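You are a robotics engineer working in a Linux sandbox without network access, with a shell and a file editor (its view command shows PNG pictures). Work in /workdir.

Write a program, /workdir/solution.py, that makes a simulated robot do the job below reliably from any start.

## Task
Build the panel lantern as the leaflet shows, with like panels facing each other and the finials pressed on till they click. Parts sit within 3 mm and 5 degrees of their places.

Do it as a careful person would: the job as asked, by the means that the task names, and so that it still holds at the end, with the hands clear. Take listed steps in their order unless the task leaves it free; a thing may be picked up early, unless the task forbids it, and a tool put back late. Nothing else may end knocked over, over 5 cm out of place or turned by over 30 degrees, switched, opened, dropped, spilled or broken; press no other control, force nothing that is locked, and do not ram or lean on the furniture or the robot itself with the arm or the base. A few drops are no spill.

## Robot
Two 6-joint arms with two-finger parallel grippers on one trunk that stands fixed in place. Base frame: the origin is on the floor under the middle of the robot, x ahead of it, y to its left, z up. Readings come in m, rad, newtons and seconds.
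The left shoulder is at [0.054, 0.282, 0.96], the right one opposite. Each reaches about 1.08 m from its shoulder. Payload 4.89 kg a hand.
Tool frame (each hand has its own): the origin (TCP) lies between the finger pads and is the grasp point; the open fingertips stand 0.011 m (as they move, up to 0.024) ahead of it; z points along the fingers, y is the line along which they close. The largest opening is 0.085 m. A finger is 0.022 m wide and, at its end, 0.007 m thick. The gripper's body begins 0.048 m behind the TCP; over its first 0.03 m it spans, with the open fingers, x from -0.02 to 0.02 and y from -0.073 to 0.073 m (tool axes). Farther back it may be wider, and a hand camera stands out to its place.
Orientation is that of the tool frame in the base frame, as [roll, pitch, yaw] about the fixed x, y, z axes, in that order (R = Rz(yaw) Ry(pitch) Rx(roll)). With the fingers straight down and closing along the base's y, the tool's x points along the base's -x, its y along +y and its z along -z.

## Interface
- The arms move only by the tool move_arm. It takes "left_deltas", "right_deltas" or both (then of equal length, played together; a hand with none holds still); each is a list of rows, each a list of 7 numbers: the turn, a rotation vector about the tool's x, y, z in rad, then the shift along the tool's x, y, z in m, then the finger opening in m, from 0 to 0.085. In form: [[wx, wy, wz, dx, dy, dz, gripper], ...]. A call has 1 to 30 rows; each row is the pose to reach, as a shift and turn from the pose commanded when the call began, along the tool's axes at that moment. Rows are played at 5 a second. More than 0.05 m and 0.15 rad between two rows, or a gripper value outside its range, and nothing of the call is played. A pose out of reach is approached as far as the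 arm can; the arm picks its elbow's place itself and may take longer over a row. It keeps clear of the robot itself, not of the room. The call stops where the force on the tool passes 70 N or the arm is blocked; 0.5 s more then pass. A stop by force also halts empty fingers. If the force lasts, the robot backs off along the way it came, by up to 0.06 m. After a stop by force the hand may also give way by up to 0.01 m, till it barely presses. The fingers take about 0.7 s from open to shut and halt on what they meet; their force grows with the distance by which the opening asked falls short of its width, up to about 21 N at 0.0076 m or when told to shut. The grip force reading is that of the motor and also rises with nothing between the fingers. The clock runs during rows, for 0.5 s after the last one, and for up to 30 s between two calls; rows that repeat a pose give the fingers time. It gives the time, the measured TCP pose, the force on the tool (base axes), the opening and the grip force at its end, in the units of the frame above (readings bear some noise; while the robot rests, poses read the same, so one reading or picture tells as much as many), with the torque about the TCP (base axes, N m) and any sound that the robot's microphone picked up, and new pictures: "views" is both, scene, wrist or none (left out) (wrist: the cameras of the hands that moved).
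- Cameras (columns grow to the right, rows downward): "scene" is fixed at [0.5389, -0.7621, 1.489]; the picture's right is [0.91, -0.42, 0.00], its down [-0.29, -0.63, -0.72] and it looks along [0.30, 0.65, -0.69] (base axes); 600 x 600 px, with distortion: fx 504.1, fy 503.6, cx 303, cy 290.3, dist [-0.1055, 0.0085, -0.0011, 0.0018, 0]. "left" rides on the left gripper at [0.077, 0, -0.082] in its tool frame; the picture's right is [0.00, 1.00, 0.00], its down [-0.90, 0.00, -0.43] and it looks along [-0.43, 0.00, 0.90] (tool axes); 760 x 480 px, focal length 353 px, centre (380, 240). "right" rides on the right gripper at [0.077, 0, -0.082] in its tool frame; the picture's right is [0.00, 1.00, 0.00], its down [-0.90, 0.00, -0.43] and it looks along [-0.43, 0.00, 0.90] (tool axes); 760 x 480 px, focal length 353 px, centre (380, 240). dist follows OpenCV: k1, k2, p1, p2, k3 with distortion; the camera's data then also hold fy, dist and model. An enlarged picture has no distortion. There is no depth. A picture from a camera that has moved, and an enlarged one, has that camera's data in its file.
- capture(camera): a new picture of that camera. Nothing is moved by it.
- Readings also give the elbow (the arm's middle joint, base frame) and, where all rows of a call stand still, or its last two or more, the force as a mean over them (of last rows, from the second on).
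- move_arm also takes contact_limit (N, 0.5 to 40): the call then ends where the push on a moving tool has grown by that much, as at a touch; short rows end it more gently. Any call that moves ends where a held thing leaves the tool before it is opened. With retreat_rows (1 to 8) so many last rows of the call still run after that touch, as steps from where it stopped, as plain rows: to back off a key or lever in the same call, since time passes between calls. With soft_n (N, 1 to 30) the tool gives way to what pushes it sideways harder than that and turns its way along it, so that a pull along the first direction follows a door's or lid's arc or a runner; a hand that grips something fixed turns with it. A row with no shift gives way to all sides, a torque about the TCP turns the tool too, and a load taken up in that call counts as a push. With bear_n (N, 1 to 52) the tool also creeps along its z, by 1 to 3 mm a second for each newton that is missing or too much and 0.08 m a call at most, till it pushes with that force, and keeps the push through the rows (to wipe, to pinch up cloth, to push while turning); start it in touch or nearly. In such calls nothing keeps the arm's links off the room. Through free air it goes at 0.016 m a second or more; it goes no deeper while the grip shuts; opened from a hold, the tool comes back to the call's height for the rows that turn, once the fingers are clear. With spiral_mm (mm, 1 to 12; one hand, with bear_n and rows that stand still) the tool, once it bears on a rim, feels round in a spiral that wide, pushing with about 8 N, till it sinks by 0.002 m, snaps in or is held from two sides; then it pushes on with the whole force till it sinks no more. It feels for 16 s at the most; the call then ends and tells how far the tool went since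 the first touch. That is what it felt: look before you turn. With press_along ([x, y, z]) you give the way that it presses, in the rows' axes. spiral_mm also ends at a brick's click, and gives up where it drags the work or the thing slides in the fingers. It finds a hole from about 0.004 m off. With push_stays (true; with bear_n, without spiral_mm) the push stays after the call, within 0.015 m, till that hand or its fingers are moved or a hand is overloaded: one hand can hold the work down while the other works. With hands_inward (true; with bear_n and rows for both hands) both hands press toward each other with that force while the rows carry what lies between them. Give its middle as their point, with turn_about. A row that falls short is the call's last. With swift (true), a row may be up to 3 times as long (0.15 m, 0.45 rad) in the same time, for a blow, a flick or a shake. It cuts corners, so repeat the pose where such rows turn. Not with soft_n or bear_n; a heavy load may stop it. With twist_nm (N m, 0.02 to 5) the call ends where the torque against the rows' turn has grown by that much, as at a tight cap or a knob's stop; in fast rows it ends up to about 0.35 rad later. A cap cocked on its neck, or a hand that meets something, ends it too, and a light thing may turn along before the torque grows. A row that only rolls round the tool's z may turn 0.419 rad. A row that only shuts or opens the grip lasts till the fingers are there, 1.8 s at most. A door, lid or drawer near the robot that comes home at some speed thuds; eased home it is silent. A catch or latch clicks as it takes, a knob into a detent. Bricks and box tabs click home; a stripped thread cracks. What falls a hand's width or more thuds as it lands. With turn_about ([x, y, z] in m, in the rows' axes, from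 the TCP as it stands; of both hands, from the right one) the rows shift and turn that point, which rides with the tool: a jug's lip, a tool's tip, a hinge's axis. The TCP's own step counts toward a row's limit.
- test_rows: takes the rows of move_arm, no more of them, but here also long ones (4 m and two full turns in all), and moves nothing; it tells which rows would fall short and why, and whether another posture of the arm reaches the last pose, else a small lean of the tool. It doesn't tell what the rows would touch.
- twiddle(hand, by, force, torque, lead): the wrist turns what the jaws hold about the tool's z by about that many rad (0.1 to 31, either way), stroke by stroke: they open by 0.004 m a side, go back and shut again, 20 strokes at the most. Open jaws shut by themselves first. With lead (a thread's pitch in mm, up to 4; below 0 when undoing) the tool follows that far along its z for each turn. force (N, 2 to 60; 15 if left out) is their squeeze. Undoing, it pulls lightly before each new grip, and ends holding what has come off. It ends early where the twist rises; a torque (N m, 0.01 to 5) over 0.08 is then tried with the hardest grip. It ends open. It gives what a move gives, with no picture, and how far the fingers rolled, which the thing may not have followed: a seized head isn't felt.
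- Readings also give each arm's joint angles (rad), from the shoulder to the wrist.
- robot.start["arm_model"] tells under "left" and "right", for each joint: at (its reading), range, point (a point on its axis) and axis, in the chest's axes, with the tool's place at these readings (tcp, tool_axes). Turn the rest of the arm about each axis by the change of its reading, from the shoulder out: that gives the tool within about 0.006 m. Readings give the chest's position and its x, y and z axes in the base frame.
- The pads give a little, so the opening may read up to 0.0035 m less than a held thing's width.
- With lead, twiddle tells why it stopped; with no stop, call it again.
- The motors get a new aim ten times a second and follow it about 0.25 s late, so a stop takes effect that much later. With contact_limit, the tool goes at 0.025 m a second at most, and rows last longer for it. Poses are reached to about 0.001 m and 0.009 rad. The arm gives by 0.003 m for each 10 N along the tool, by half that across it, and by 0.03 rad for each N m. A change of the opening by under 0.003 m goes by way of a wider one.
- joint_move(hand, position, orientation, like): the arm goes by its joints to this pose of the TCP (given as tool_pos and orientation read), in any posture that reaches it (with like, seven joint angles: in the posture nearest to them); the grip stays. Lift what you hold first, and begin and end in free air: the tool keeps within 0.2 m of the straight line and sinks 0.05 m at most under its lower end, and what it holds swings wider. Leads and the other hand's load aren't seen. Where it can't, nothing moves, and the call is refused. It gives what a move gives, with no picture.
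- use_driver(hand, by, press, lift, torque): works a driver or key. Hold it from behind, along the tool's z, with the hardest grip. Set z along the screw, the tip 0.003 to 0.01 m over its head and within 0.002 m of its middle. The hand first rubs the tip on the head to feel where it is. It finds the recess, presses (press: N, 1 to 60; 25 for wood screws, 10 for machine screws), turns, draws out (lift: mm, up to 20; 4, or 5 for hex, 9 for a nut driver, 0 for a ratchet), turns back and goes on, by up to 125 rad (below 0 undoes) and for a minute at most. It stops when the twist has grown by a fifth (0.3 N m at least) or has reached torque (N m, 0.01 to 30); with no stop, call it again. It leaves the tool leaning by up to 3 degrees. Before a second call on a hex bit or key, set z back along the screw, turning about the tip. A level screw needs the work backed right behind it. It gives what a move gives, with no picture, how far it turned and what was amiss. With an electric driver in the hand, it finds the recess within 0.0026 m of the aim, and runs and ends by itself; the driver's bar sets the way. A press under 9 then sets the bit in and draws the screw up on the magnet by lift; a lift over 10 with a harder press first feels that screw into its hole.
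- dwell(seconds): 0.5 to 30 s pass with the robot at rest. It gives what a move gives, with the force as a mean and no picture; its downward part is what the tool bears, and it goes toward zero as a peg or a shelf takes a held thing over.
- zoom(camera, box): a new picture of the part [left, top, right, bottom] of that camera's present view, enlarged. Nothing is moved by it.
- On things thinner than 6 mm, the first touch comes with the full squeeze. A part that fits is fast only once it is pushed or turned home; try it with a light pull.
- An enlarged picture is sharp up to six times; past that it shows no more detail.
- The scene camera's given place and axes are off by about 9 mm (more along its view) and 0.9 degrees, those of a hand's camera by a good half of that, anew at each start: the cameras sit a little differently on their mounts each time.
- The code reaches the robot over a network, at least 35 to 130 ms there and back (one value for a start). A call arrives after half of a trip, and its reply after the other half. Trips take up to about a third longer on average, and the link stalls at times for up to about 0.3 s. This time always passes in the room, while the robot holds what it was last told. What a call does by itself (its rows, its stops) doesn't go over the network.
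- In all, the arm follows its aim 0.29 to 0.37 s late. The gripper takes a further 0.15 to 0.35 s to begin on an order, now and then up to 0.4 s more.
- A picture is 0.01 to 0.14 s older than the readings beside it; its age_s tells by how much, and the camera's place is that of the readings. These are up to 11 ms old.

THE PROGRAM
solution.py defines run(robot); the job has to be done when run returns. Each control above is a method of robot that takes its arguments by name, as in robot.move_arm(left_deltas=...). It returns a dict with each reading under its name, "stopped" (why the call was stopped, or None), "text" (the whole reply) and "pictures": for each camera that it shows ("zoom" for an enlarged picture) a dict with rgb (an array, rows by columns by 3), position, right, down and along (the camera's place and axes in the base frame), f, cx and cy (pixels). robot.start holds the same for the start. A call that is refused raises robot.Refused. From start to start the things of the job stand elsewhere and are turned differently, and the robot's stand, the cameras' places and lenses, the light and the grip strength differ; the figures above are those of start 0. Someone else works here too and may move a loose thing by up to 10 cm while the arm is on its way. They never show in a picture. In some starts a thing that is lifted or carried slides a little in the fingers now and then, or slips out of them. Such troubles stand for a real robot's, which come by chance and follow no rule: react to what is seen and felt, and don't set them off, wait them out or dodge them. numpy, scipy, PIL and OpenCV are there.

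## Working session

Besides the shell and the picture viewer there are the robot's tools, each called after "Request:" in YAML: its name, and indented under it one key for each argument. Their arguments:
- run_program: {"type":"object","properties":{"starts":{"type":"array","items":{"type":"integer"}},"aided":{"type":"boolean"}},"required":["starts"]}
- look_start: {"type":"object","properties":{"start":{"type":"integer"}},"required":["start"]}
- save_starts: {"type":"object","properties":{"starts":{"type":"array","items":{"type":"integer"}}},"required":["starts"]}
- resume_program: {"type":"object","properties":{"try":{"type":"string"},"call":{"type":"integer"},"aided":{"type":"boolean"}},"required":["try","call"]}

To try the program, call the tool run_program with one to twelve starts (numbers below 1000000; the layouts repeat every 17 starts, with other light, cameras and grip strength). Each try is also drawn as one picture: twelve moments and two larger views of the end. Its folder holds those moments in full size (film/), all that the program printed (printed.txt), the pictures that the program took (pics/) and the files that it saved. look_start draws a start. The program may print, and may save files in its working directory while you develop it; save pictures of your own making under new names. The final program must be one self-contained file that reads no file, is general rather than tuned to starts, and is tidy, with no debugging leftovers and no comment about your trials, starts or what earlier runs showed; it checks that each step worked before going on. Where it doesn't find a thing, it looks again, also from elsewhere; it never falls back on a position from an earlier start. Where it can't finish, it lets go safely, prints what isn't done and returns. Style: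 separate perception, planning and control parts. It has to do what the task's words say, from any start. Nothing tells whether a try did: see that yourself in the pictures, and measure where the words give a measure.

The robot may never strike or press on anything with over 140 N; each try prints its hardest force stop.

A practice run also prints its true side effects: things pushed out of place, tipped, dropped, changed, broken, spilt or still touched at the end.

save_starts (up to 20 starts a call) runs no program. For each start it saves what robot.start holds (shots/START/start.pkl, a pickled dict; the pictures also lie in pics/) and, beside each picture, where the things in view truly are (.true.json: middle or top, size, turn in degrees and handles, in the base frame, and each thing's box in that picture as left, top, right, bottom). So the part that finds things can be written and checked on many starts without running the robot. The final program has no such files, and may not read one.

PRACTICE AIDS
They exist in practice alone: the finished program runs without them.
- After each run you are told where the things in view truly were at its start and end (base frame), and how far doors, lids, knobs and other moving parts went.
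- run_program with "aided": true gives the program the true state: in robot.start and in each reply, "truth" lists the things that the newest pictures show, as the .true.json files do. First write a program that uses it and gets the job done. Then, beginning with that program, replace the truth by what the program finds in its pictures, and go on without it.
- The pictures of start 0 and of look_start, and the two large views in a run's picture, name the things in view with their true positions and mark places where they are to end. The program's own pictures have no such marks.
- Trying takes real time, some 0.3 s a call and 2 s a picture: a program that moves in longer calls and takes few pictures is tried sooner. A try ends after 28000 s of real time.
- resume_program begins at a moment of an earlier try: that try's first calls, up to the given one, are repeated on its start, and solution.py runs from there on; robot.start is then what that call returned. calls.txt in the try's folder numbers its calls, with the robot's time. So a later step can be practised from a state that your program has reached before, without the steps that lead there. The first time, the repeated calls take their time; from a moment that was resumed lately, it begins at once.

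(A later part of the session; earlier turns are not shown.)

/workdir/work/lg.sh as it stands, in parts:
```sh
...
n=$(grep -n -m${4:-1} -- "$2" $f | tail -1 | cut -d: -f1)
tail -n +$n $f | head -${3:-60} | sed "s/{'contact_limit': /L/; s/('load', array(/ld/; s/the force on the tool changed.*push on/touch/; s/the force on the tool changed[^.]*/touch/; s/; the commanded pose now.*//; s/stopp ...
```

```bash
cd /workdir/runs; sed -n '310,496p' 046_start1402/calls.txt | awk '{printf "%s:%s:%s ", $1,$2,substr($4,1,1)}'; echo; for r in 040_start1211 041_start1211 042_start1211 043_start1211; do echo == $r; cat $r/printed.txt | cut -c1-220 | head -30; [ -f $r/log.txt ] && grep -i "heard\|contact_limit': \(3\|6\|12\)}" $r/log.txt | sed -e 's/  */ /g' -e "s/{'contact_limit': \([0-9]*\)}/c\1/" -e "s/('load', array(/L/" -e 's/; the commanded pose[^.]*\.//' | cut -c1-220 | head -20; done; ls ../work/x_*
```

```text
310:640.3:z 311:645.8:m 312:650.5:m 313:650.6:z 314:653.8:m 315:659.9:m 316:660.0:z 317:663.7:m 318:665.1:m 319:667.8:m 320:672.0:m 321:676.6:m 322:678.0:m 323:679.9:m 324:680.0:z 325:680.1:z 326:681.3:m 327:682.4:m 328:685.9:m 329:687.5:m 330:689.6:m 331:691.0:m 332:693.5:m 333:693.6:z 334:693.7:z 335:698.4:m 336:700.4:m 337:700.5:z 338:704.6:m 339:704.7:z 340:707.4:m 341:711.3:m 342:711.4:z 343:715.1:m 344:716.7:m 345:719.4:m 346:724.2:m 347:727.8:m 348:727.9:z 349:728.0:z 350:729.2:m 351:730.2:m 352:733.7:m 353:735.4:m 354:737.3:m 355:738.8:m 356:741.2:m 357:741.3:z 358:741.4:z 359:745.5:m 360:745.6:z 361:749.1:m 362:749.2:z 363:751.7:m 364:757.2:m 365:757.3:z 366:761.0:m 367:762.6:m 368:765.3:m 369:768.9:m 370:775.4:m 371:777.1:m 372:777.2:z 373:777.2:z 374:778.5:m 375:779.6:m 376:783.1:m 377:784.8:m 378:786.6:m 379:788.3:m 380:790.8:m 381:790.9:z 382:791.0:z 383:794.2:m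 384:795.9:m 385:796.0:z 386:800.5:m 387:800.6:z 388:803.0:m 389:807.5:m 390:807.6:z 391:811.3:m 392:813.0:m 393:815.7:m 394:820.6:m 395:825.5:m 396:830.6:m 397:832.2:m 398:832.3:z 399:832.4:z 400:833.7:m 401:834.7:m 402:838.2:m 403:839.9:m 404:842.1:m 405:843.8:m 406:846.2:m 407:846.3:z 408:846.4:z 409:848.9:m 410:848.9:z 411:852.6:m 412:852.7:z 413:854.8:m 414:854.9:z 415:856.2:m 416:856.3:z 417:857.6:m 418:857.7:z 419:860.5:m 420:862.2:m 421:862.2:z 422:866.8:m 423:866.8:z 424:870.6:m 425:870.6:z 426:875.6:m 427:875.7:z 428:881.9:m 429:882.0:z 430:885.3:m 431:885.4:z 432:888.4:m 433:892.5:m 434:894.5:m 435:894.6:z 436:898.3:m 437:900.0:m 438:901.4:m 439:903.4:m 440:908.1:m 441:909.6:m 442:912.1:m 443:915.8:m 444:915.9:z 445:919.4:m 446:919.5:z 447:922.4:m 448:927.1:m 449:932.8:m 450:932.9:z 451:936.6:m 452:938.2:m 453:939.6:m 454:941.6:m 455:946.5:m 456:948.2:m 457:950.7:m 458:952.0:m 459:953.9:m 460:953.9:z 461:959.3:m 462:959.4:z 463:962.2:m 464:968.1:m 465:968.2:z 466:971.9:m 467:973.6:m 468:975.2:m 469:977.2:m 470:982.0:m 471:983.5:m 472:985.9:m 473:987.2:m 474:989.1:m 475:989.3:z 476:994.8:m 477:994.9:z 478:1000.2:m 479:1000.3:z 480:1004.0:m 481:1005.5:m 482:1006.8:m 483:1008.8:m 484:1013.8:m 485:1015.3:m 486:1017.9:m 487:1019.2:m 488:1019.2:z 489:1022.4:m 490:1022.5:z 491:1025.7:m 492:1025.8:z 493:1028.5:m 494:1028.6:z 495:1034.2:m 496:1038.5:m 
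== 040_start1211
start right [0.7559, -0.062, 1.0639] [0.7, 0.2, -0.8] 0.0377 [] 
    [('d post', [0.927, -0.159, 0.839], 0), ('d post', [0.927, -0.043, 0.839], 0), ('d post', [0.811, -0.158, 0.839], 0), ('d post', [0.811, -0.043, 0.839], 0), (' frame', [0.869, -0.1, 0.903], 0), ('ffuser', [0.869, -0.
wait right [0.7558, -0.0619, 1.0642] [0.2, -0.3, -0.5] 0.0377 [] 
shut right [0.7558, -0.0619, 1.0642] [-0.1, 0.1, 0.0] 0.0 [] 
    [('d post', [0.927, -0.159, 0.839], 0), ('d post', [0.927, -0.043, 0.839], 0), ('d post', [0.811, -0.158, 0.839], 0), ('d post', [0.811, -0.043, 0.839], 0), (' frame', [0.869, -0.1, 0.903], 0), ('ffuser', [0.869, -0.
press right [0.7563, -0.0615, 1.0612] [0.0, 0.2, 0.3] 0.0 [] 
press right [0.7563, -0.0614, 1.056] [0.2, 0.1, -0.6] 0.0 [] 
    [('d post', [0.927, -0.159, 0.839], 0), ('d post', [0.927, -0.043, 0.839], 0), ('d post', [0.811, -0.158, 0.839], 0), ('d post', [0.811, -0.043, 0.839], 0), (' frame', [0.869, -0.1, 0.903], 0), ('ffuser', [0.869, -0.
open right [0.7563, -0.0614, 1.0559] [0.0, 0.1, 0.0] 0.0378 [] 
wait right [0.7563, -0.0614, 1.0559] [-0.9, -0.5, 0.3] 0.0378 [] 
    [('d post', [0.927, -0.159, 0.839], 0), ('d post', [0.927, -0.043, 0.839], 0), ('d post', [0.811, -0.158, 0.839], 0), ('d post', [0.811, -0.043, 0.839], 0), (' frame', [0.869, -0.1, 0.903], 0), ('ffuser', [0.869, -0.
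shut right [0.7563, -0.0614, 1.0559] [-1.2, 0.3, 0.4] 0.0001 [] 
pull right [0.7562, -0.0615, 1.0598] [0.0, 0.1, -0.3] 0.0001 [] 
    [('d post', [0.927, -0.159, 0.839], 0), ('d post', [0.927, -0.043, 0.839], 0), ('d post', [0.811, -0.158, 0.839], 0), ('d post', [0.811, -0.043, 0.839], 0), (' frame', [0.869, -0.1, 0.903], 0), ('ffuser', [0.869, -0.
== 041_start1211
Traceback (most recent call last):
  File "solution.py", line 2206, in run
    arm=Arm(robot,'right'); note=arm.note
  File "solution.py", line 1553, in __init__
    self.plain_picture = robot.start['pictures'][side]
                         ~~~~~~~~~~~~~~~~~~~~~~~^^^^^^
KeyError: 'right'
== 042_start1211
go [0.7949, -0.0429, 0.9962] [0.2, -0.3, -0.5] 0.0377 [] 
go [0.8063, -0.0429, 0.9376] [0.2, -0.4, -0.1] 0.0377 [] 
    [('d post', [0.811, -0.043, 0.839], 0), ('finial', [0.812, -0.043, 0.921], 0)]
shut [0.8063, -0.0429, 0.9378] [0.0, 0.3, 0.4] 0.0196 ['heard: snap'] 
    [('d post', [0.811, -0.043, 0.839], 0), ('finial', [0.812, -0.043, 0.921], 0)]
press3 [0.8061, -0.0428, 0.9378] [-0.1, 0.3, 0.8] 0.0196 [] stopped in row 4 (ri
press6 [0.806, -0.0427, 0.9377] [-0.3, 0.1, 1.1] 0.0196 [] stopped in row 6 (ri
press12 [0.8062, -0.0428, 0.9377] [0.4, 0.4, 1.2] 0.0196 [] stopped in row 10 (r
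ease [0.8056, -0.0432, 0.9376] [1.0, 0.1, 2.8] 0.0196 [] 
open [0.8057, -0.0433, 0.9367] [0.9, -0.4, 0.4] 0.0383 [] 
    [('d post', [0.811, -0.043, 0.839], 0), ('finial', [0.811, -0.043, 0.921], 0)]
shut [0.8057, -0.0433, 0.9368] [0.1, 0.4, 0.6] 0.0197 [] 
pull2 [0.8058, -0.0431, 0.9378] [-0.1, -0.4, -1.3] 0.0197 [] 
    [('d post', [0.811, -0.043, 0.84], 0), ('finial', [0.811, -0.043, 0.922], 0)]
pull4 [0.806, -0.0433, 0.9402] [-0.7, 0.6, -0.7] 0.0197 [] 
    [('d post', [0.811, -0.043, 0.842], 0), ('finial', [0.812, -0.043, 0.924], 0)]
pull7 [0.8061, -0.0431, 0.9442] [-0.2, -0.4, -0.7] 0.0197 ['heard: pop'] 
    [('d post', [0.811, -0.043, 0.839], 0), ('finial', [0.812, -0.043, 0.928], 0)]
press3 [0.8056, -0.043, 0.9369] [-0.9, 0.1, 0.1] 0.0197 ['heard: snap'] stopped in row 11 (r
press6 [0.8055, -0.0429, 0.9369] [-0.1, 1.5, 1.2] 0.0197 [] stopped in row 6 (ri
press12 [0.8062, -0.0431, 0.9369] [-0.7, 0.9, 1.0] 0.0197 [] stopped in row 10 (r
open [0.8072, -0.0436, 0.9368] [-0.4, 0.3, -0.1] 0.0381 [] 
    [('d post', [0.811, -0.043, 0.839], 0), ('finial', [0.811, -0.043, 0.921], 0)]
== 043_start1211
Trying again: the finial has not clicked, or has come loose again.
Trying again: the finial has not clicked, or has come loose again.
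Trying again: the finial has not clicked, or has come loose again.
Trying again: the finial has not clicked, or has come loose again.
Trying again: the finial has not clicked, or has come loose again.
Trying again: the finial has not clicked, or has come loose again.
Trying again: the finial has not clicked, or has come loose again.
Trying again: the finial has not clicked, or has come loose again.
Giving up: the finial could not be fitted.
Not done: finial, finial, finial, finial.
t 1023 s, cpu 19 s, 26 views, 129 calls, 297 MB
 751.7 #19 r 4 rows [ 51.9 -58.4 161.9] e [-0.2 -0.2 0.3] 0.13 F [-0.4 0.4 0. ] w19.4 sl88 c3 L[ 57. , -58.4, 133.1])) 
 753.7 #20 r 9 rows [ 52.4 -57.6 159.4] e [0.5 0.9 5.4] 0.13 F [0.6 0.6 0.1] w19.4 sl88 c3 L[ 57.6, -57.5, 130.6])) stopped in row 7 (right hand): touch; the commanded pose now lies on the row's line, as far along as the
 757.8 FORCED unheard click
 782.5 #33 r 5 rows [ 50.2 -58.7 160.4] e [-0.2 -0.3 4.3] 0.17 F [-0.3 0.5 1.1] w19.5 sl120 c3 L[ 57.7, -58.6, 131.3])) stopped in row 5 (right hand): touch; the commanded pose now lies on the row's line, as far along as
 784.5 #34 r 9 rows [ 50.1 -58.5 160.4] e [-0.3 -0.1 7.3] 0.19 F [1.3 0.8 1.2] w19.5 sl120 c6 L[ 57.6, -58.4, 131.3])) stopped in row 7 (right hand): touch; the commanded pose now lies on the row's line, as far along as 
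 789.5 #35 r 25 rows [ 50.4 -58. 160.4] e [-0. 0.4 13.3] 0.67 F [-0.4 0.3 1. ] w19.5 sl121 c12 L[ 58.1, -58. , 131.3])) stopped in row 22 (right hand): touch; the commanded pose now lies on the row's line, as far along a
 819.2 #48 r 5 rows [ 50.8 -58.2 160.1] e [-0.2 0.1 4.3] 0.31 F [ 0.4 -0.5 -0.1] w19.4 sl120 c3 L[ 58.3, -58. , 130.8])) stopped in row 5 (right hand): touch; the commanded pose now lies on the row's line, as far along a
 821.2 #49 r 9 rows [ 50.7 -58.1 160.1] e [-0.3 0.2 7.3] 0.33 F [-0.5 -0.2 0.2] w19.4 sl120 c6 L[ 58.2, -57.9, 130.9])) stopped in row 7 (right hand): touch; the commanded pose now lies on the row's line, as far along as
 826.1 #50 r 25 rows [ 50.5 -57.7 160.1] e [-0.5 0.6 13.3] 0.50 F [-0.8 0.6 1.6] w19.4 sl121 c12 L[ 58.2, -57.6, 130.9])) stopped in row 21 (right hand): touch; the commanded pose now lies on the row's line, as far along
 856.0 #63 r 5 rows [ 51. -58.3 159.9] e [ 0.1 -0. 4. ] 0.16 F [-0.2 -0.1 1.6] w19.7 sl119 c3 L[ 58.2, -58.2, 131.3])) stopped in row 5 (right hand): touch; the commanded pose now lies on the row's line, as far along as 
 858.0 #64 r 9 rows [ 50.9 -58.2 159.9] e [-0. 0.1 7. ] 0.16 F [-0.3 0.1 0.4] w19.7 sl119 c6 L[ 58.1, -58.1, 131.3])) stopped in row 7 (right hand): touch; the commanded pose now lies on the row's line, as far along as t
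 862.9 #65 r 25 rows [ 51.1 -58.1 159.8] e [ 0.2 0.2 12.9] 0.36 F [-0.1 -0.2 0.4] w19.7 sl120 c12 L[ 58.5, -58. , 131.3])) stopped in row 22 (right hand): touch; the commanded pose now lies on the row's line, as far alon
 892.6 #78 r 5 rows [ 51. -58.5 159.6] e [-0.1 0. 3.9] 0.09 F [0.3 1.3 0.8] w19.6 sl119 c3 L[ 58.4, -58.4, 131.2])) stopped in row 5 (right hand): touch; the commanded pose now lies on the row's line, as far along as the
 894.5 #79 r 8 rows [ 50.9 -58.4 159.6] e [-0.2 0.1 6.9] 0.16 F [0. 0.2 0.5] w19.6 sl120 c6 L[ 58.3, -58.4, 131.2])) stopped in row 7 (right hand): touch; the commanded pose now lies on the row's line, as far along as th
 899.3 #80 r 24 rows [ 50.6 -58.4 159.5] e [-0.5 0.1 12.8] 0.52 F [-0.3 0.8 0.6] w19.6 sl121 c12 L[ 58.3, -58.4, 131.1])) stopped in row 21 (right hand): touch; the commanded pose now lies on the row's line, as far along
 929.2 #93 r 5 rows [ 50.9 -58.7 159.9] e [ 0. -0.1 4. ] 0.25 F [-0.1 0.1 0.6] w19.6 sl119 c3 L[ 58.1, -58.5, 131.3])) stopped in row 5 (right hand): touch; the commanded pose now lies on the row's line, as far along as 
 931.0 #94 r 8 rows [ 50.8 -58.5 159.9] e [-0.1 0.1 7. ] 0.25 F [ 0. -0.3 0.6] w19.6 sl119 c6 L[ 58. , -58.3, 131.3])) stopped in row 6 (right hand): touch; the commanded pose now lies on the row's line, as far along as 
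 935.8 #95 r 24 rows [ 50.8 -58.7 159.8] e [-0.1 -0.1 12.9] 0.40 F [-0.4 0.4 1.1] w19.6 sl121 c12 L[ 58.2, -58.4, 131.3])) stopped in row 21 (right hand): touch; the commanded pose now lies on the row's line, as far alon
 965.5 #108 r 5 rows [ 51.4 -58.6 160. ] e [0.3 0. 4.1] 0.16 F [0.5 0. 0.1] w19.2 sl119 c3 L[ 58.1, -58.4, 131.2])) stopped in row 5 (right hand): touch; the commanded pose now lies on the row's line, as far along as the
 967.5 #109 r 9 rows [ 51.3 -58.5 160. ] e [0.2 0.1 7.1] 0.16 F [ 1.4 -0.4 1. ] w19.2 sl119 c6 L[ 58. , -58.3, 131.2])) stopped in row 7 (right hand): touch; the commanded pose now lies on the row's line, as far along as
../work/x_drop.py
../work/x_far.py
../work/x_flat.py
../work/x_inj.py
../work/x_rack.py
../work/x_res.py
```

```bash
cd /workdir/work; python3 zp.py 046_start1402 4 0.6 407 408 410 412 414 416 418 421 423 425 427 429 431 435 444 446 488 490 492 494; grep -n "^def identify" -A26 src/d2_survey.py; grep -n "^def fit" -A42 src/d1_views.py
```

```text
133:def identify(shape, spot, views, known, rests=RESTS):
134-    """The best fit of a part that rests near this point of the floor."""
135-    spread = 0.003 + 0.1 * BULK[shape][1]
136-    near = sorted((view for view in views if view.project(spot, 10)[2]),
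137-                  key=lambda view: np.linalg.norm(view.eye - spot) / view.focal)[:4]
138-    best = Fit(None)
139-    for rest, degrees in rests[shape]:
140-        guess = Part(shape, moved(rest, spot))
141-        found = fit(shape, guess.pose, near, known, (spread, spread, 0.004), degrees, frame(guess.middle))
142-        if found.score > best.score + 0.02:
143-            best = found
144-        if best.score > 0.78:
145-            break
146-    return best
147-
148-
149-def find_parts(shape, count, places, views, scene):
150-    """Adds up to so many parts of this shape to the scene, from these places. Returns the new parts."""
151-    found = []
152-    for spot in places:
153-        found.append(identify(shape, spot, views, scene.things()))
154-        if sum(result.score > 0.65 for result in found) == count:
155-            break
156-    parts = []
157-    for result in sorted(found, key=lambda result: -result.score):
158-        if result.score > SURE and len(parts) < count:
159-            part = Part(shape, result.pose)
211:def fit(shape, guess, views, obstacles, metres, degrees, pivot=None):
212-    """Fits a shape to the views. The guess is uncertain by so many metres along, and degrees about,
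213-    the axes of the pivot (the guess itself unless given)."""
214-    pivot = guess if pivot is None else pivot
215-    sigma = np.r_[np.multiply(metres, np.ones(3)), np.radians(degrees) * np.ones(3)]
216-    rng = np.random.default_rng(0)
217-    pose, so_far = guess, np.zeros(6)
218-    for share in (1, 0.3, 0.05):
219-        traces = (trace(shape, pose, view, obstacles, pivot, sigma, share) for view in views)
220-        traces = [vars(each).values() for each in traces if each]
221-        if not traces:
222-            return Fit(guess)
223-        edges = Trace(*map(np.concatenate, zip(*traces)))
224-        step, information = align(edges, so_far, share, rng)
225-        pose = pivot @ displacement(step * sigma) @ np.linalg.solve(pivot, pose)
226-        pivot, so_far = moved(pivot, pivot[:3, :3] @ (step * sigma)[:3]), so_far + step
227-    support = edges.support(step, 1.6 * edges.blur).max(1)
228-    score = np.average(support, weights=np.where(edges.outer, 1, 0.2))
229-    return Fit(pose, score, len(support), information / np.outer(sigma, sigma))
230-
231-
```

View /workdir/work/m.png

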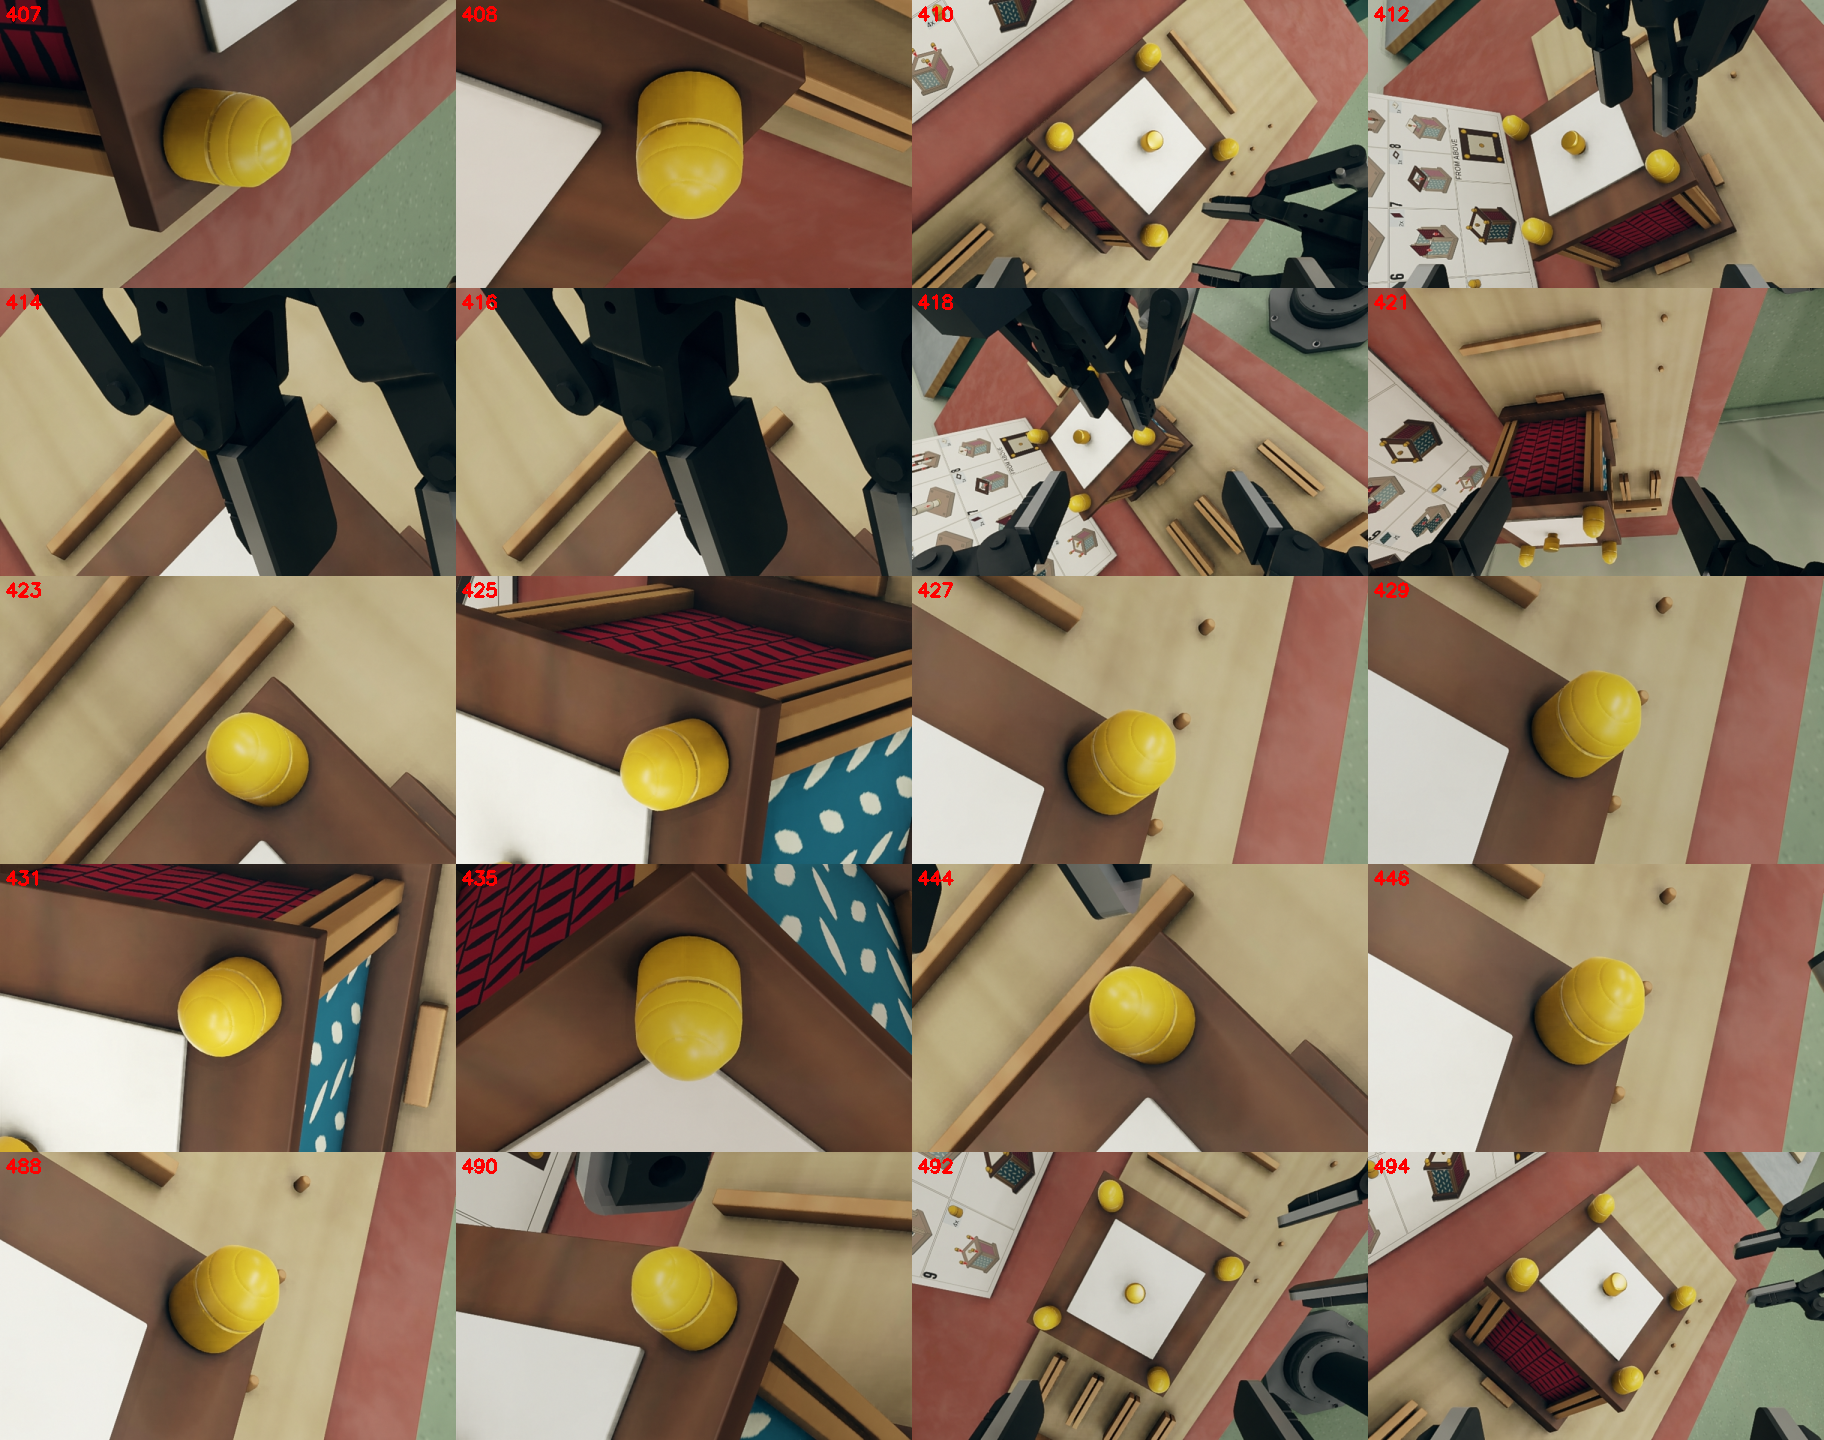

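```bash
cd /workdir/work; ls; wc -l src/*.py; cat src/g_job.py
```

```text
ba1.py
base.py
big.py
build.py
cal.pkl
col1.py
d102.png
d103.png
d104.png
d106.png
d108.png
d109.png
d110.png
d111.png
d112.png
d114.png
d117.png
d118.png
data.py
dev.py
e10.py
e11.py
e12.py
e13.py
e14.py
e15.py
e16.py
e17.py
e8.py
e9.py
ed.py
ends.py
ev.sh
kin.py
layouts.py
lg.sh
log.txt
m.png
m0.png
m1.png
m2.png
mkres.py
mont.py
o1.txt
o2.txt
p1.txt
p2.txt
reach1.py
rec.py
rp.py
sg.sh
sol.py
solution_032.py
solution_036.py
solution_044.py
solution_046.py
src
src_019
src_021
src_027
src_030
src_032
src_034
src_036
src_044
src_046
src_v0
st.py
t_8.py
t_b.py
t_b2.py
t_behind.py
t_bias.py
t_bl.py
t_brown.py
t_brown2.py
t_c5.py
t_c6.py
t_c7.py
t_cal.py
t_col.py
t_cv.py
t_det.py
t_dim.py
t_dr.py
t_dr2.py
t_edge.py
t_err.py
t_ev.py
t_far.py
t_far2.py
t_far3.py
t_far4.py
t_fin.py
t_g0.py
t_g1.py
t_g2.py
t_gam.py
t_h1.py
t_h2.py
t_h3.py
t_h4.py
t_h5.py
t_hunt.py
t_kf.py
t_kf2.py
t_l1.py
t_ln.py
t_mock.py
t_ov.py
t_pk.py
t_plan.py
t_r0.py
t_rail.py
t_sc.py
t_sl.py
t_sl2.py
t_slide.py
t_sp.py
t_sup.py
t_tent.py
t_w.py
t_w2.py
t_w3.py
t_way.py
t_x.py
unused.py
viz.py
x_drop.py
x_far.py
x_flat.py
x_inj.py
x_rack.py
x_res.py
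zp.py
   157 src/a_geometry.py
   214 src/b_parts.py
   104 src/c1_robot.py
    66 src/c2_scene.py
   231 src/d1_views.py
   193 src/d2_survey.py
    80 src/d3_fallen.py
   373 src/e1_grasps.py
   125 src/e2_paths.py
   183 src/f1_arm.py
   216 src/f2_hands.py
   328 src/g_job.py
  2270 total
# ======================================================================================
# The job
# ======================================================================================

LOOSE_PARTS = {DIFFUSER: 1, CHIMNEY: 1, CANDLE: 1, FINIAL: 4}  # large ones first: they hide small ones
OVERVIEWS = ((0.68, 0.27, 1.17), (0.6, 0.2, 1.3), (0.75, 0.4, 1.25))  # places of the left camera
CALIBRATION_VIEWS = ((-10, 0, 0.3), (35, 22, 0.27), (-30, 30, 0.4), (-75, 8, 0.29), (10, 35, 0.33), (-45, 5, 0.36))
TABLE_PATCHES = [(x, y) for x in (-0.15, 0.12) for y in (-0.42, -0.14, 0.14, 0.42)]
TRIES = 14
CLICK_TRIES = 4  # a finial that is still silent after these is left till the others are on


class Job:
    def __init__(self, robot):
        self.scene = Scene()
        self.hands = Hands(robot, self.scene)
        self.failures = []  # the transfers that went wrong in the present step
        self.drags = 0  # how often a part has been dragged in it
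        self.random = np.random.default_rng(0)  # so that a second search looks from other places

    def survey(self):
        """Finds the board, calibrates the cameras on it and finds all parts."""
        scene, views = self.scene, self.find_board()
        scene.unexplored = carried(join(block((-0.3, 0.3), (-0.7, 0.7), (TABLE_LEVEL, 0.065)),
                                        block((0.2, 0.5), (-0.5, 0.5), (TABLE_LEVEL, 0.26))), scene.site)
        racked = join(*(part.boxes for part in scene.parts if part.shape not in (BASE, HOLDERS)))
        for plan in (CALIBRATION_VIEWS[:4], CALIBRATION_VIEWS[4:]):
            views += self.calibration_views(plan)
            poses = calibrate(views, scene.site, carried(racked, np.linalg.inv(scene.site)))
            if poses:
                break
        else:
            raise Mishap('the base is not seen well enough')
        scene.lay_out(poses[BASE])
        scene.lay_out(poses[BASE], rack_colours(views, scene))
        scene.parts.append(Part(CROWN, poses[CROWN]))
        scene.parts += filter(None, [find_leaflet(views, scene)])
        for shape, count in LOOSE_PARTS.items():
            find_parts(shape, count, spots(shape, views, scene)[:count + 2], views, scene)
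        for shape, count in LOOSE_PARTS.items():
            self.search(shape, count, scene.site[:3, 3], views)
        scene.unexplored = join()

    def find_board(self):
        axes = turn(EY, 8) @ FINGERS_DOWN
        views = []
        for x, y, z in OVERVIEWS:
            for side, arm in self.hands.arms.items():
                pose = moved(axes, (x, SIDES[side] * y - 0.05, z) - apply(axes, CAMERA_MOUNT[:3, 3]))
                if self.hands.travel(arm, pose):
                    views.append(self.hands.look(arm))
                    arm.camera.balance(views[-1].rgb)
            site = find_board(views[-2:])
            if site is not None:
                self.scene.lay_out(site)
                return views[-2:]
        raise Mishap('the board is not to be seen')

    def calibration_views(self, plan):
        """Views of the base from both arms. Where one is out of reach, a flatter one stands in for it."""
        views, target = [], apply(self.scene.site, -0.04 * EY)
        for side, arm in self.hands.arms.items():
            self.hands.park(self.hands.other(arm))
            for heading, tilt, distance in plan:
                turns = [turn(UP, SIDES[side] * heading) @ turn(EY, -by) @ FINGERS_DOWN for by in range(tilt, 60, 6)]
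                poses = [moved(axes, target - apply(axes @ CAMERA_MOUNT, distance * UP)) for axes in turns]
                poses = [pose for pose in poses if joints_for(side, pose)[1] > 2 * LEAST_REACH]
                if poses and self.hands.travel(arm, poses[0]):
                    views.append(self.hands.look(arm))
        return views

    def search(self, shape, count, near, views=()):
        """Looks over the table, from `near` outward, until so many loose parts of this shape are known."""
        scene, views, tried = self.scene, list(views), [np.full(3, np.inf)]
        plan = np.transpose(TABLE_PATCHES) + self.random.uniform(-0.03, 0.03, (2, 1))
        patches = sorted(scene.floor(*plan), key=lambda patch: np.linalg.norm(patch - near))
        for patch in [None if views else np.r_[near[:2], patches[0][2]], *patches]:
            if len(scene.loose(shape)) >= count:
                break
            region = None if patch is None else corners(box(patch, (0.2, 0.24, 0.02)))
            fresh = [] if patch is None else self.hands.views_of(region, 0.32, 2, enlarged=False, steepness=0.75)
            views += fresh
            for spot in spots(shape, views, scene)[:count + 1] if shape in BULK else ():
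                if len(scene.loose(shape)) < count and np.linalg.norm(tried - spot, axis=1).min() > 0.015:
                    tried.append(spot)
                    find_parts(shape, 1, [spot], self.close_views(shape, spot), scene)
            if fresh and len(scene.loose(shape)) < count:
                self.track_down(shape, patch + 0.05 * UP, fresh)

    def track_down(self, shape, near, views):
        """Adds a part to the scene that the views show near this point, however it lies."""
        scene = self.scene
        part, vote = hunt(shape, near, 0.09, views, scene)
        for _ in range(2):
            if vote < 0.06:
                return
            scene.parts.append(part)
            views = views[-3:] + self.hands.views_of(part.points, 0.26, 3, part)
            scene.parts.remove(part)
            part, vote = hunt(shape, part.middle, 0.03, views, scene)
            found = settle(part, views, scene)
            if vote > 0.04 and found.count > 60 and found.score + 0.1 * vote > SURE + 0.02:
                scene.parts.append(Part(shape, found.pose, astray=True))
                return

    def close_views(self, shape, spot, subject=None):
        size = 1.3 * max(BULK[shape][1], shape.height)
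        return self.hands.views_of(corners(box(spot + size / 2 * UP, np.full(3, size))), 0.2, 2, subject)

    def inspect(self, part):
        """Takes a close look at a part. Returns whether it is there."""
        scene, floor = self.scene, self.scene.floor_under(part)
        if part.shape in BULK and part.points[:, 2].min() < floor[2] + 0.015:
            views, known = self.close_views(part.shape, floor, part), scene.things(part)
            found = settle(part, views, scene) if part.astray else identify(part.shape, floor, views, known)
            part.pose = found.pose if found.score > SURE else part.pose
            return found.score > SURE
        views = self.hands.views_of(part.points, 0.25, 2, part)
        heights = np.outer((0, 0.008, 0.016, 0.024, 0.032), UP)
        return refit(part, views, scene, 0.0012, 1.5, least=0.45, shifts=heights).score > 0.45

    def locate(self, part, poses):
        """Looks for a part at these poses, and returns whether it is at one of them. If it isn't, it is
        struck from the scene and searched for on the table."""
        near = part.middle
        for pose in poses:
            part.pose = pose
            if self.inspect(part):
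                return True
        self.scene.parts.remove(part)
        self.search(part.shape, len(self.scene.loose(part.shape)) + 1, near)
        return False

    def sits(self, part, place, views):
        """Whether the part is in its place. Where the views do not show that, a closer look decides."""
        expected = part.pose
        found = refit(part, views, self.scene, 0.001, 1.2, least=0.4, shifts=np.outer((0, 0.007), UP))
        return (found.score > 0.4 and place.holds(part)) or (self.locate(part, [expected]) and place.holds(part))

    def plan(self, part, places):
        """The best transfer to the first of the places that allows one. Grips that have failed count less."""
        obstacles = self.scene.obstacles(part)
        picks = plan_picks(part, obstacles)
        for pick in picks:
            pick.cost += 0.7 * sum(map(pick.resembles, self.failures))
        transfers = (transfer for place in places for transfer in plan_transfers(picks, place, obstacles)[:6])
        return next((transfer for transfer in transfers if has_route(transfer, obstacles)), None)

    def choose(self, seat):
        """The loose part that is best taken to the seat. One that is nearly in it comes first, and so does
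        one that is astray, unless it has to wait till the others are out of its way."""
        def distance(part):
            return np.linalg.norm(part.middle - Part(seat.shape, seat.home).middle)

        parts = sorted(self.scene.loose(seat.shape), key=distance)
        if len(parts) == 1 or distance(parts[0]) < 0.05:
            return parts[0]
        for part in parts:
            if part.astray and (distance(part) < 0.12 or plan_picks(part, self.scene.obstacles(part))):
                return part
        transfers = [transfer for part in parts if (transfer := self.plan(part, [seat]))]
        return min(transfers, key=lambda t: t.cost + distance(t.part)).part if transfers else parts[0]

    def carry_out(self, transfer):
        """Moves a part to its place, and returns whether it sits there. A finial on its pin is only pressed."""
        hands, part, place = self.hands, transfer.part, transfer.place
        arm = hands.arms[transfer.side]
        origin, home = part.pose @ transfer.pick_turn, place.home @ transfer.place_turn
        try:
            hands.take(transfer)
            if place.clicks and np.linalg.norm((origin - home)[:3, 3]) < 0.006:
                arm.press_on(arm.aim)
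            else:
                hands.lift(transfer)
                hands.insert(transfer)
        except Mishap:
            self.failures.append(transfer)
            self.recover(transfer, origin, home)
            raise
        arm.let_go(transfer.how)
        part.pose, part.astray = home, False
        if place.clicks and not part.fast:
            self.failures.append(transfer)
            raise Mishap('the finial has not clicked, or has come loose again')
        views = hands.both_views(part.points)
        refit_supports(place.supports[:1], views, self.scene)
        return self.sits(part, place, views)

    def recover(self, transfer, origin, home):
        """Leaves the hand empty and clear after a mishap, and finds out where the part is."""
        arm, part, place = self.hands.arms[transfer.side], transfer.part, None
        if arm.load:
            back = Spot(part.shape, origin, max(transfer.lift - SLIDE - 0.01, 0.008))
            spots = free_spots(self.scene, part)
            place = self.hands.put_down(transfer, [back, *spots] if part.shape in BULK else [*spots, back])
        arm.let_go(transfer.how)
        if place:
            part.astray = part.astray and place is back
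        guesses = [Part(part.shape, pose) for pose in ([place.home] if place else [origin, home])]
        self.locate(part, [guess.pose for guess in guesses if np.hypot(*(guess.middle - part.middle)[:2]) < 0.04])

    def set_aside(self, part):
        transfer = self.plan(part, free_spots(self.scene, part))
        if transfer:
            self.carry_out(transfer)
        return transfer is not None

    def drag_free(self, part):
        """Drags a part to where it can be taken. Returns whether there was a way to. A part lags behind
        the fingers, so the shortest drag is not tried again while there are longer ones."""
        lengths = np.roll(DRAG_LENGTHS, -min(self.drags, 1))
        ways = list(itertools.islice(plan_drags(part, self.scene, lengths), 2 * self.drags + 2))
        for side, touch, by in ways[2 * self.drags:] or ways:
            self.drags += 1
            if self.hands.drag(side, touch, by):
                part.pose = moved(part.pose, by)
                self.locate(part, [])
                return True
        return False

    def clear_the_way(self):
        """Fetches the finials that the finished lantern would put out of reach."""
        for part in self.scene.loose(FINIAL):
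            picks = plan_picks(part, join(self.scene.obstacles(part), finished_lantern(self.scene)))
            if min((pick.cost for pick in picks), default=np.inf) > 2.5 and self.locate(part, [part.pose]):
                self.set_aside(part)

    def install(self, shape, number):
        """Makes one try at a step of the leaflet, or at what has to be done before it."""
        scene, seat = self.scene, Seat(self.scene, shape, number)
        if not scene.loose(shape):
            self.search(shape, 1, scene.site[:3, 3])
        if not scene.loose(shape):
            raise Mishap(f'no {shape.name} is to be found')
        part = self.choose(seat)
        if shape in BULK and not self.locate(part, [part.pose]):
            raise Mishap(f'the {shape.name} is not where it was')
        if not seat.holds(part) or (seat.clicks and not part.fast and len(self.failures) < CLICK_TRIES):
            transfer = self.plan(part, [seat])
            if not transfer or (part.astray and transfer.style[0]):
                if self.release_front_post(part, number) or self.make_room(part) or not transfer:
                    raise Mishap(f'the {shape.name} cannot be taken straight to its place')
            if not self.carry_out(transfer):
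                raise Mishap(f'the {shape.name} does not sit in its place')
        part.pose = min(part.pose @ shape.turns, key=lambda pose: distance_between(pose, seat.home))
        scene.built[shape, number] = part  # with its frame turned as drawn, since later seats count from that

    def release_front_post(self, part, number):
        """Where a back post cannot be set past the one in front of it, that one counts as loose again, unless it
        holds a panel. Returns whether it does so now."""
        built, front = self.scene.built, number + 2
        if part.shape is not POST or part.astray or any(shape in PANELS and front in SLOTS[k] for shape, k in built):
            return False
        return built.pop((POST, front), None) is not None

    def make_room(self, part):
        """Sets a part aside, or else the nearest loose part that can be. Returns whether there was one."""
        def distance(other):
            return np.linalg.norm(other.middle - part.middle)

        others = [other for shape in HANDLING for other in self.scene.loose(shape)
                  if other is part or other.astray or shape in BULK]
        near = sorted((other for other in others if distance(other) < 0.15), key=distance)
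        return any(self.set_aside(other) or ((other.astray or other is part) and self.drag_free(other))
                   for other in near)

    def review_frame(self):
        """Looks over the open lantern, and takes back the steps whose parts are found elsewhere."""
        scene = self.scene
        views = self.hands.views_of(apply(scene.base.pose, corners(box(0.07 * UP, np.full(3, 0.14)))), 0.28, 2)
        refit_supports([scene.base], views, scene)
        for step, part in list(scene.built.items()):
            found = fit(part.shape, part.pose, views, scene.things(part), 0.001, 1.2)
            if found.doubtful if part.shape is POST else found.refuted:
                count = len(scene.loose(part.shape))
                del scene.built[step]
                if not self.locate(part, [part.pose]) and len(scene.loose(part.shape)) == count:
                    scene.parts.append(part)
                    scene.built[step] = part

    def review_top(self):
        """Looks over the top of the lantern, and takes back the steps whose parts are loose or out of place."""
        scene, crown = self.scene, self.scene.built[CROWN, 0]
        views = self.hands.views_of(np.vstack([crown.points, crown.points + 0.025 * UP]), 0.24, 2, crown)
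        refit_supports([crown], views, scene)
        for step, part in list(scene.built.items()):
            if part.shape in (DIFFUSER, FINIAL):
                del scene.built[step]
                seat = Seat(scene, *step)
                if self.sits(part, seat, views) and (part.fast or not seat.clicks):
                    scene.built[step] = part

    def assemble(self):
        """Takes the steps that are not done yet, in their order."""
        built, tries = self.scene.built, dict.fromkeys(BUILD_ORDER, 0)
        while step := next((step for step in BUILD_ORDER if step not in built), None):
            tries[step] += 1 if self.scene.loose(step[0]) else 3  # a search of the table takes long
            if tries[step] > TRIES:
                raise Mishap(f'the {step[0].name} could not be fitted')
            try:
                self.install(*step)
                self.failures, self.drags = [], 0
            except Mishap as mishap:
                print(f'Trying again: {mishap}.')
                if built and (CROWN, 0) not in built:
                    self.review_frame()

    def build(self):
        self.survey()
        with contextlib.suppress(Mishap):
            self.clear_the_way()
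        for _ in range(2):
            if len(self.scene.built) < len(BUILD_ORDER):
                self.assemble()
                self.review_top()


def run(robot):
    job = Job(robot)
    try:
        job.build()
    except Mishap as mishap:
        print(f'Giving up: {mishap}.')
    for arm in job.hands.arms.values():
        with contextlib.suppress(Mishap):
            job.hands.park(arm)
    missing = [shape.name for shape, number in BUILD_ORDER if (shape, number) not in job.scene.built]
    print(f'Not done: {", ".join(missing)}.' if missing else 'The lantern is built.')
```

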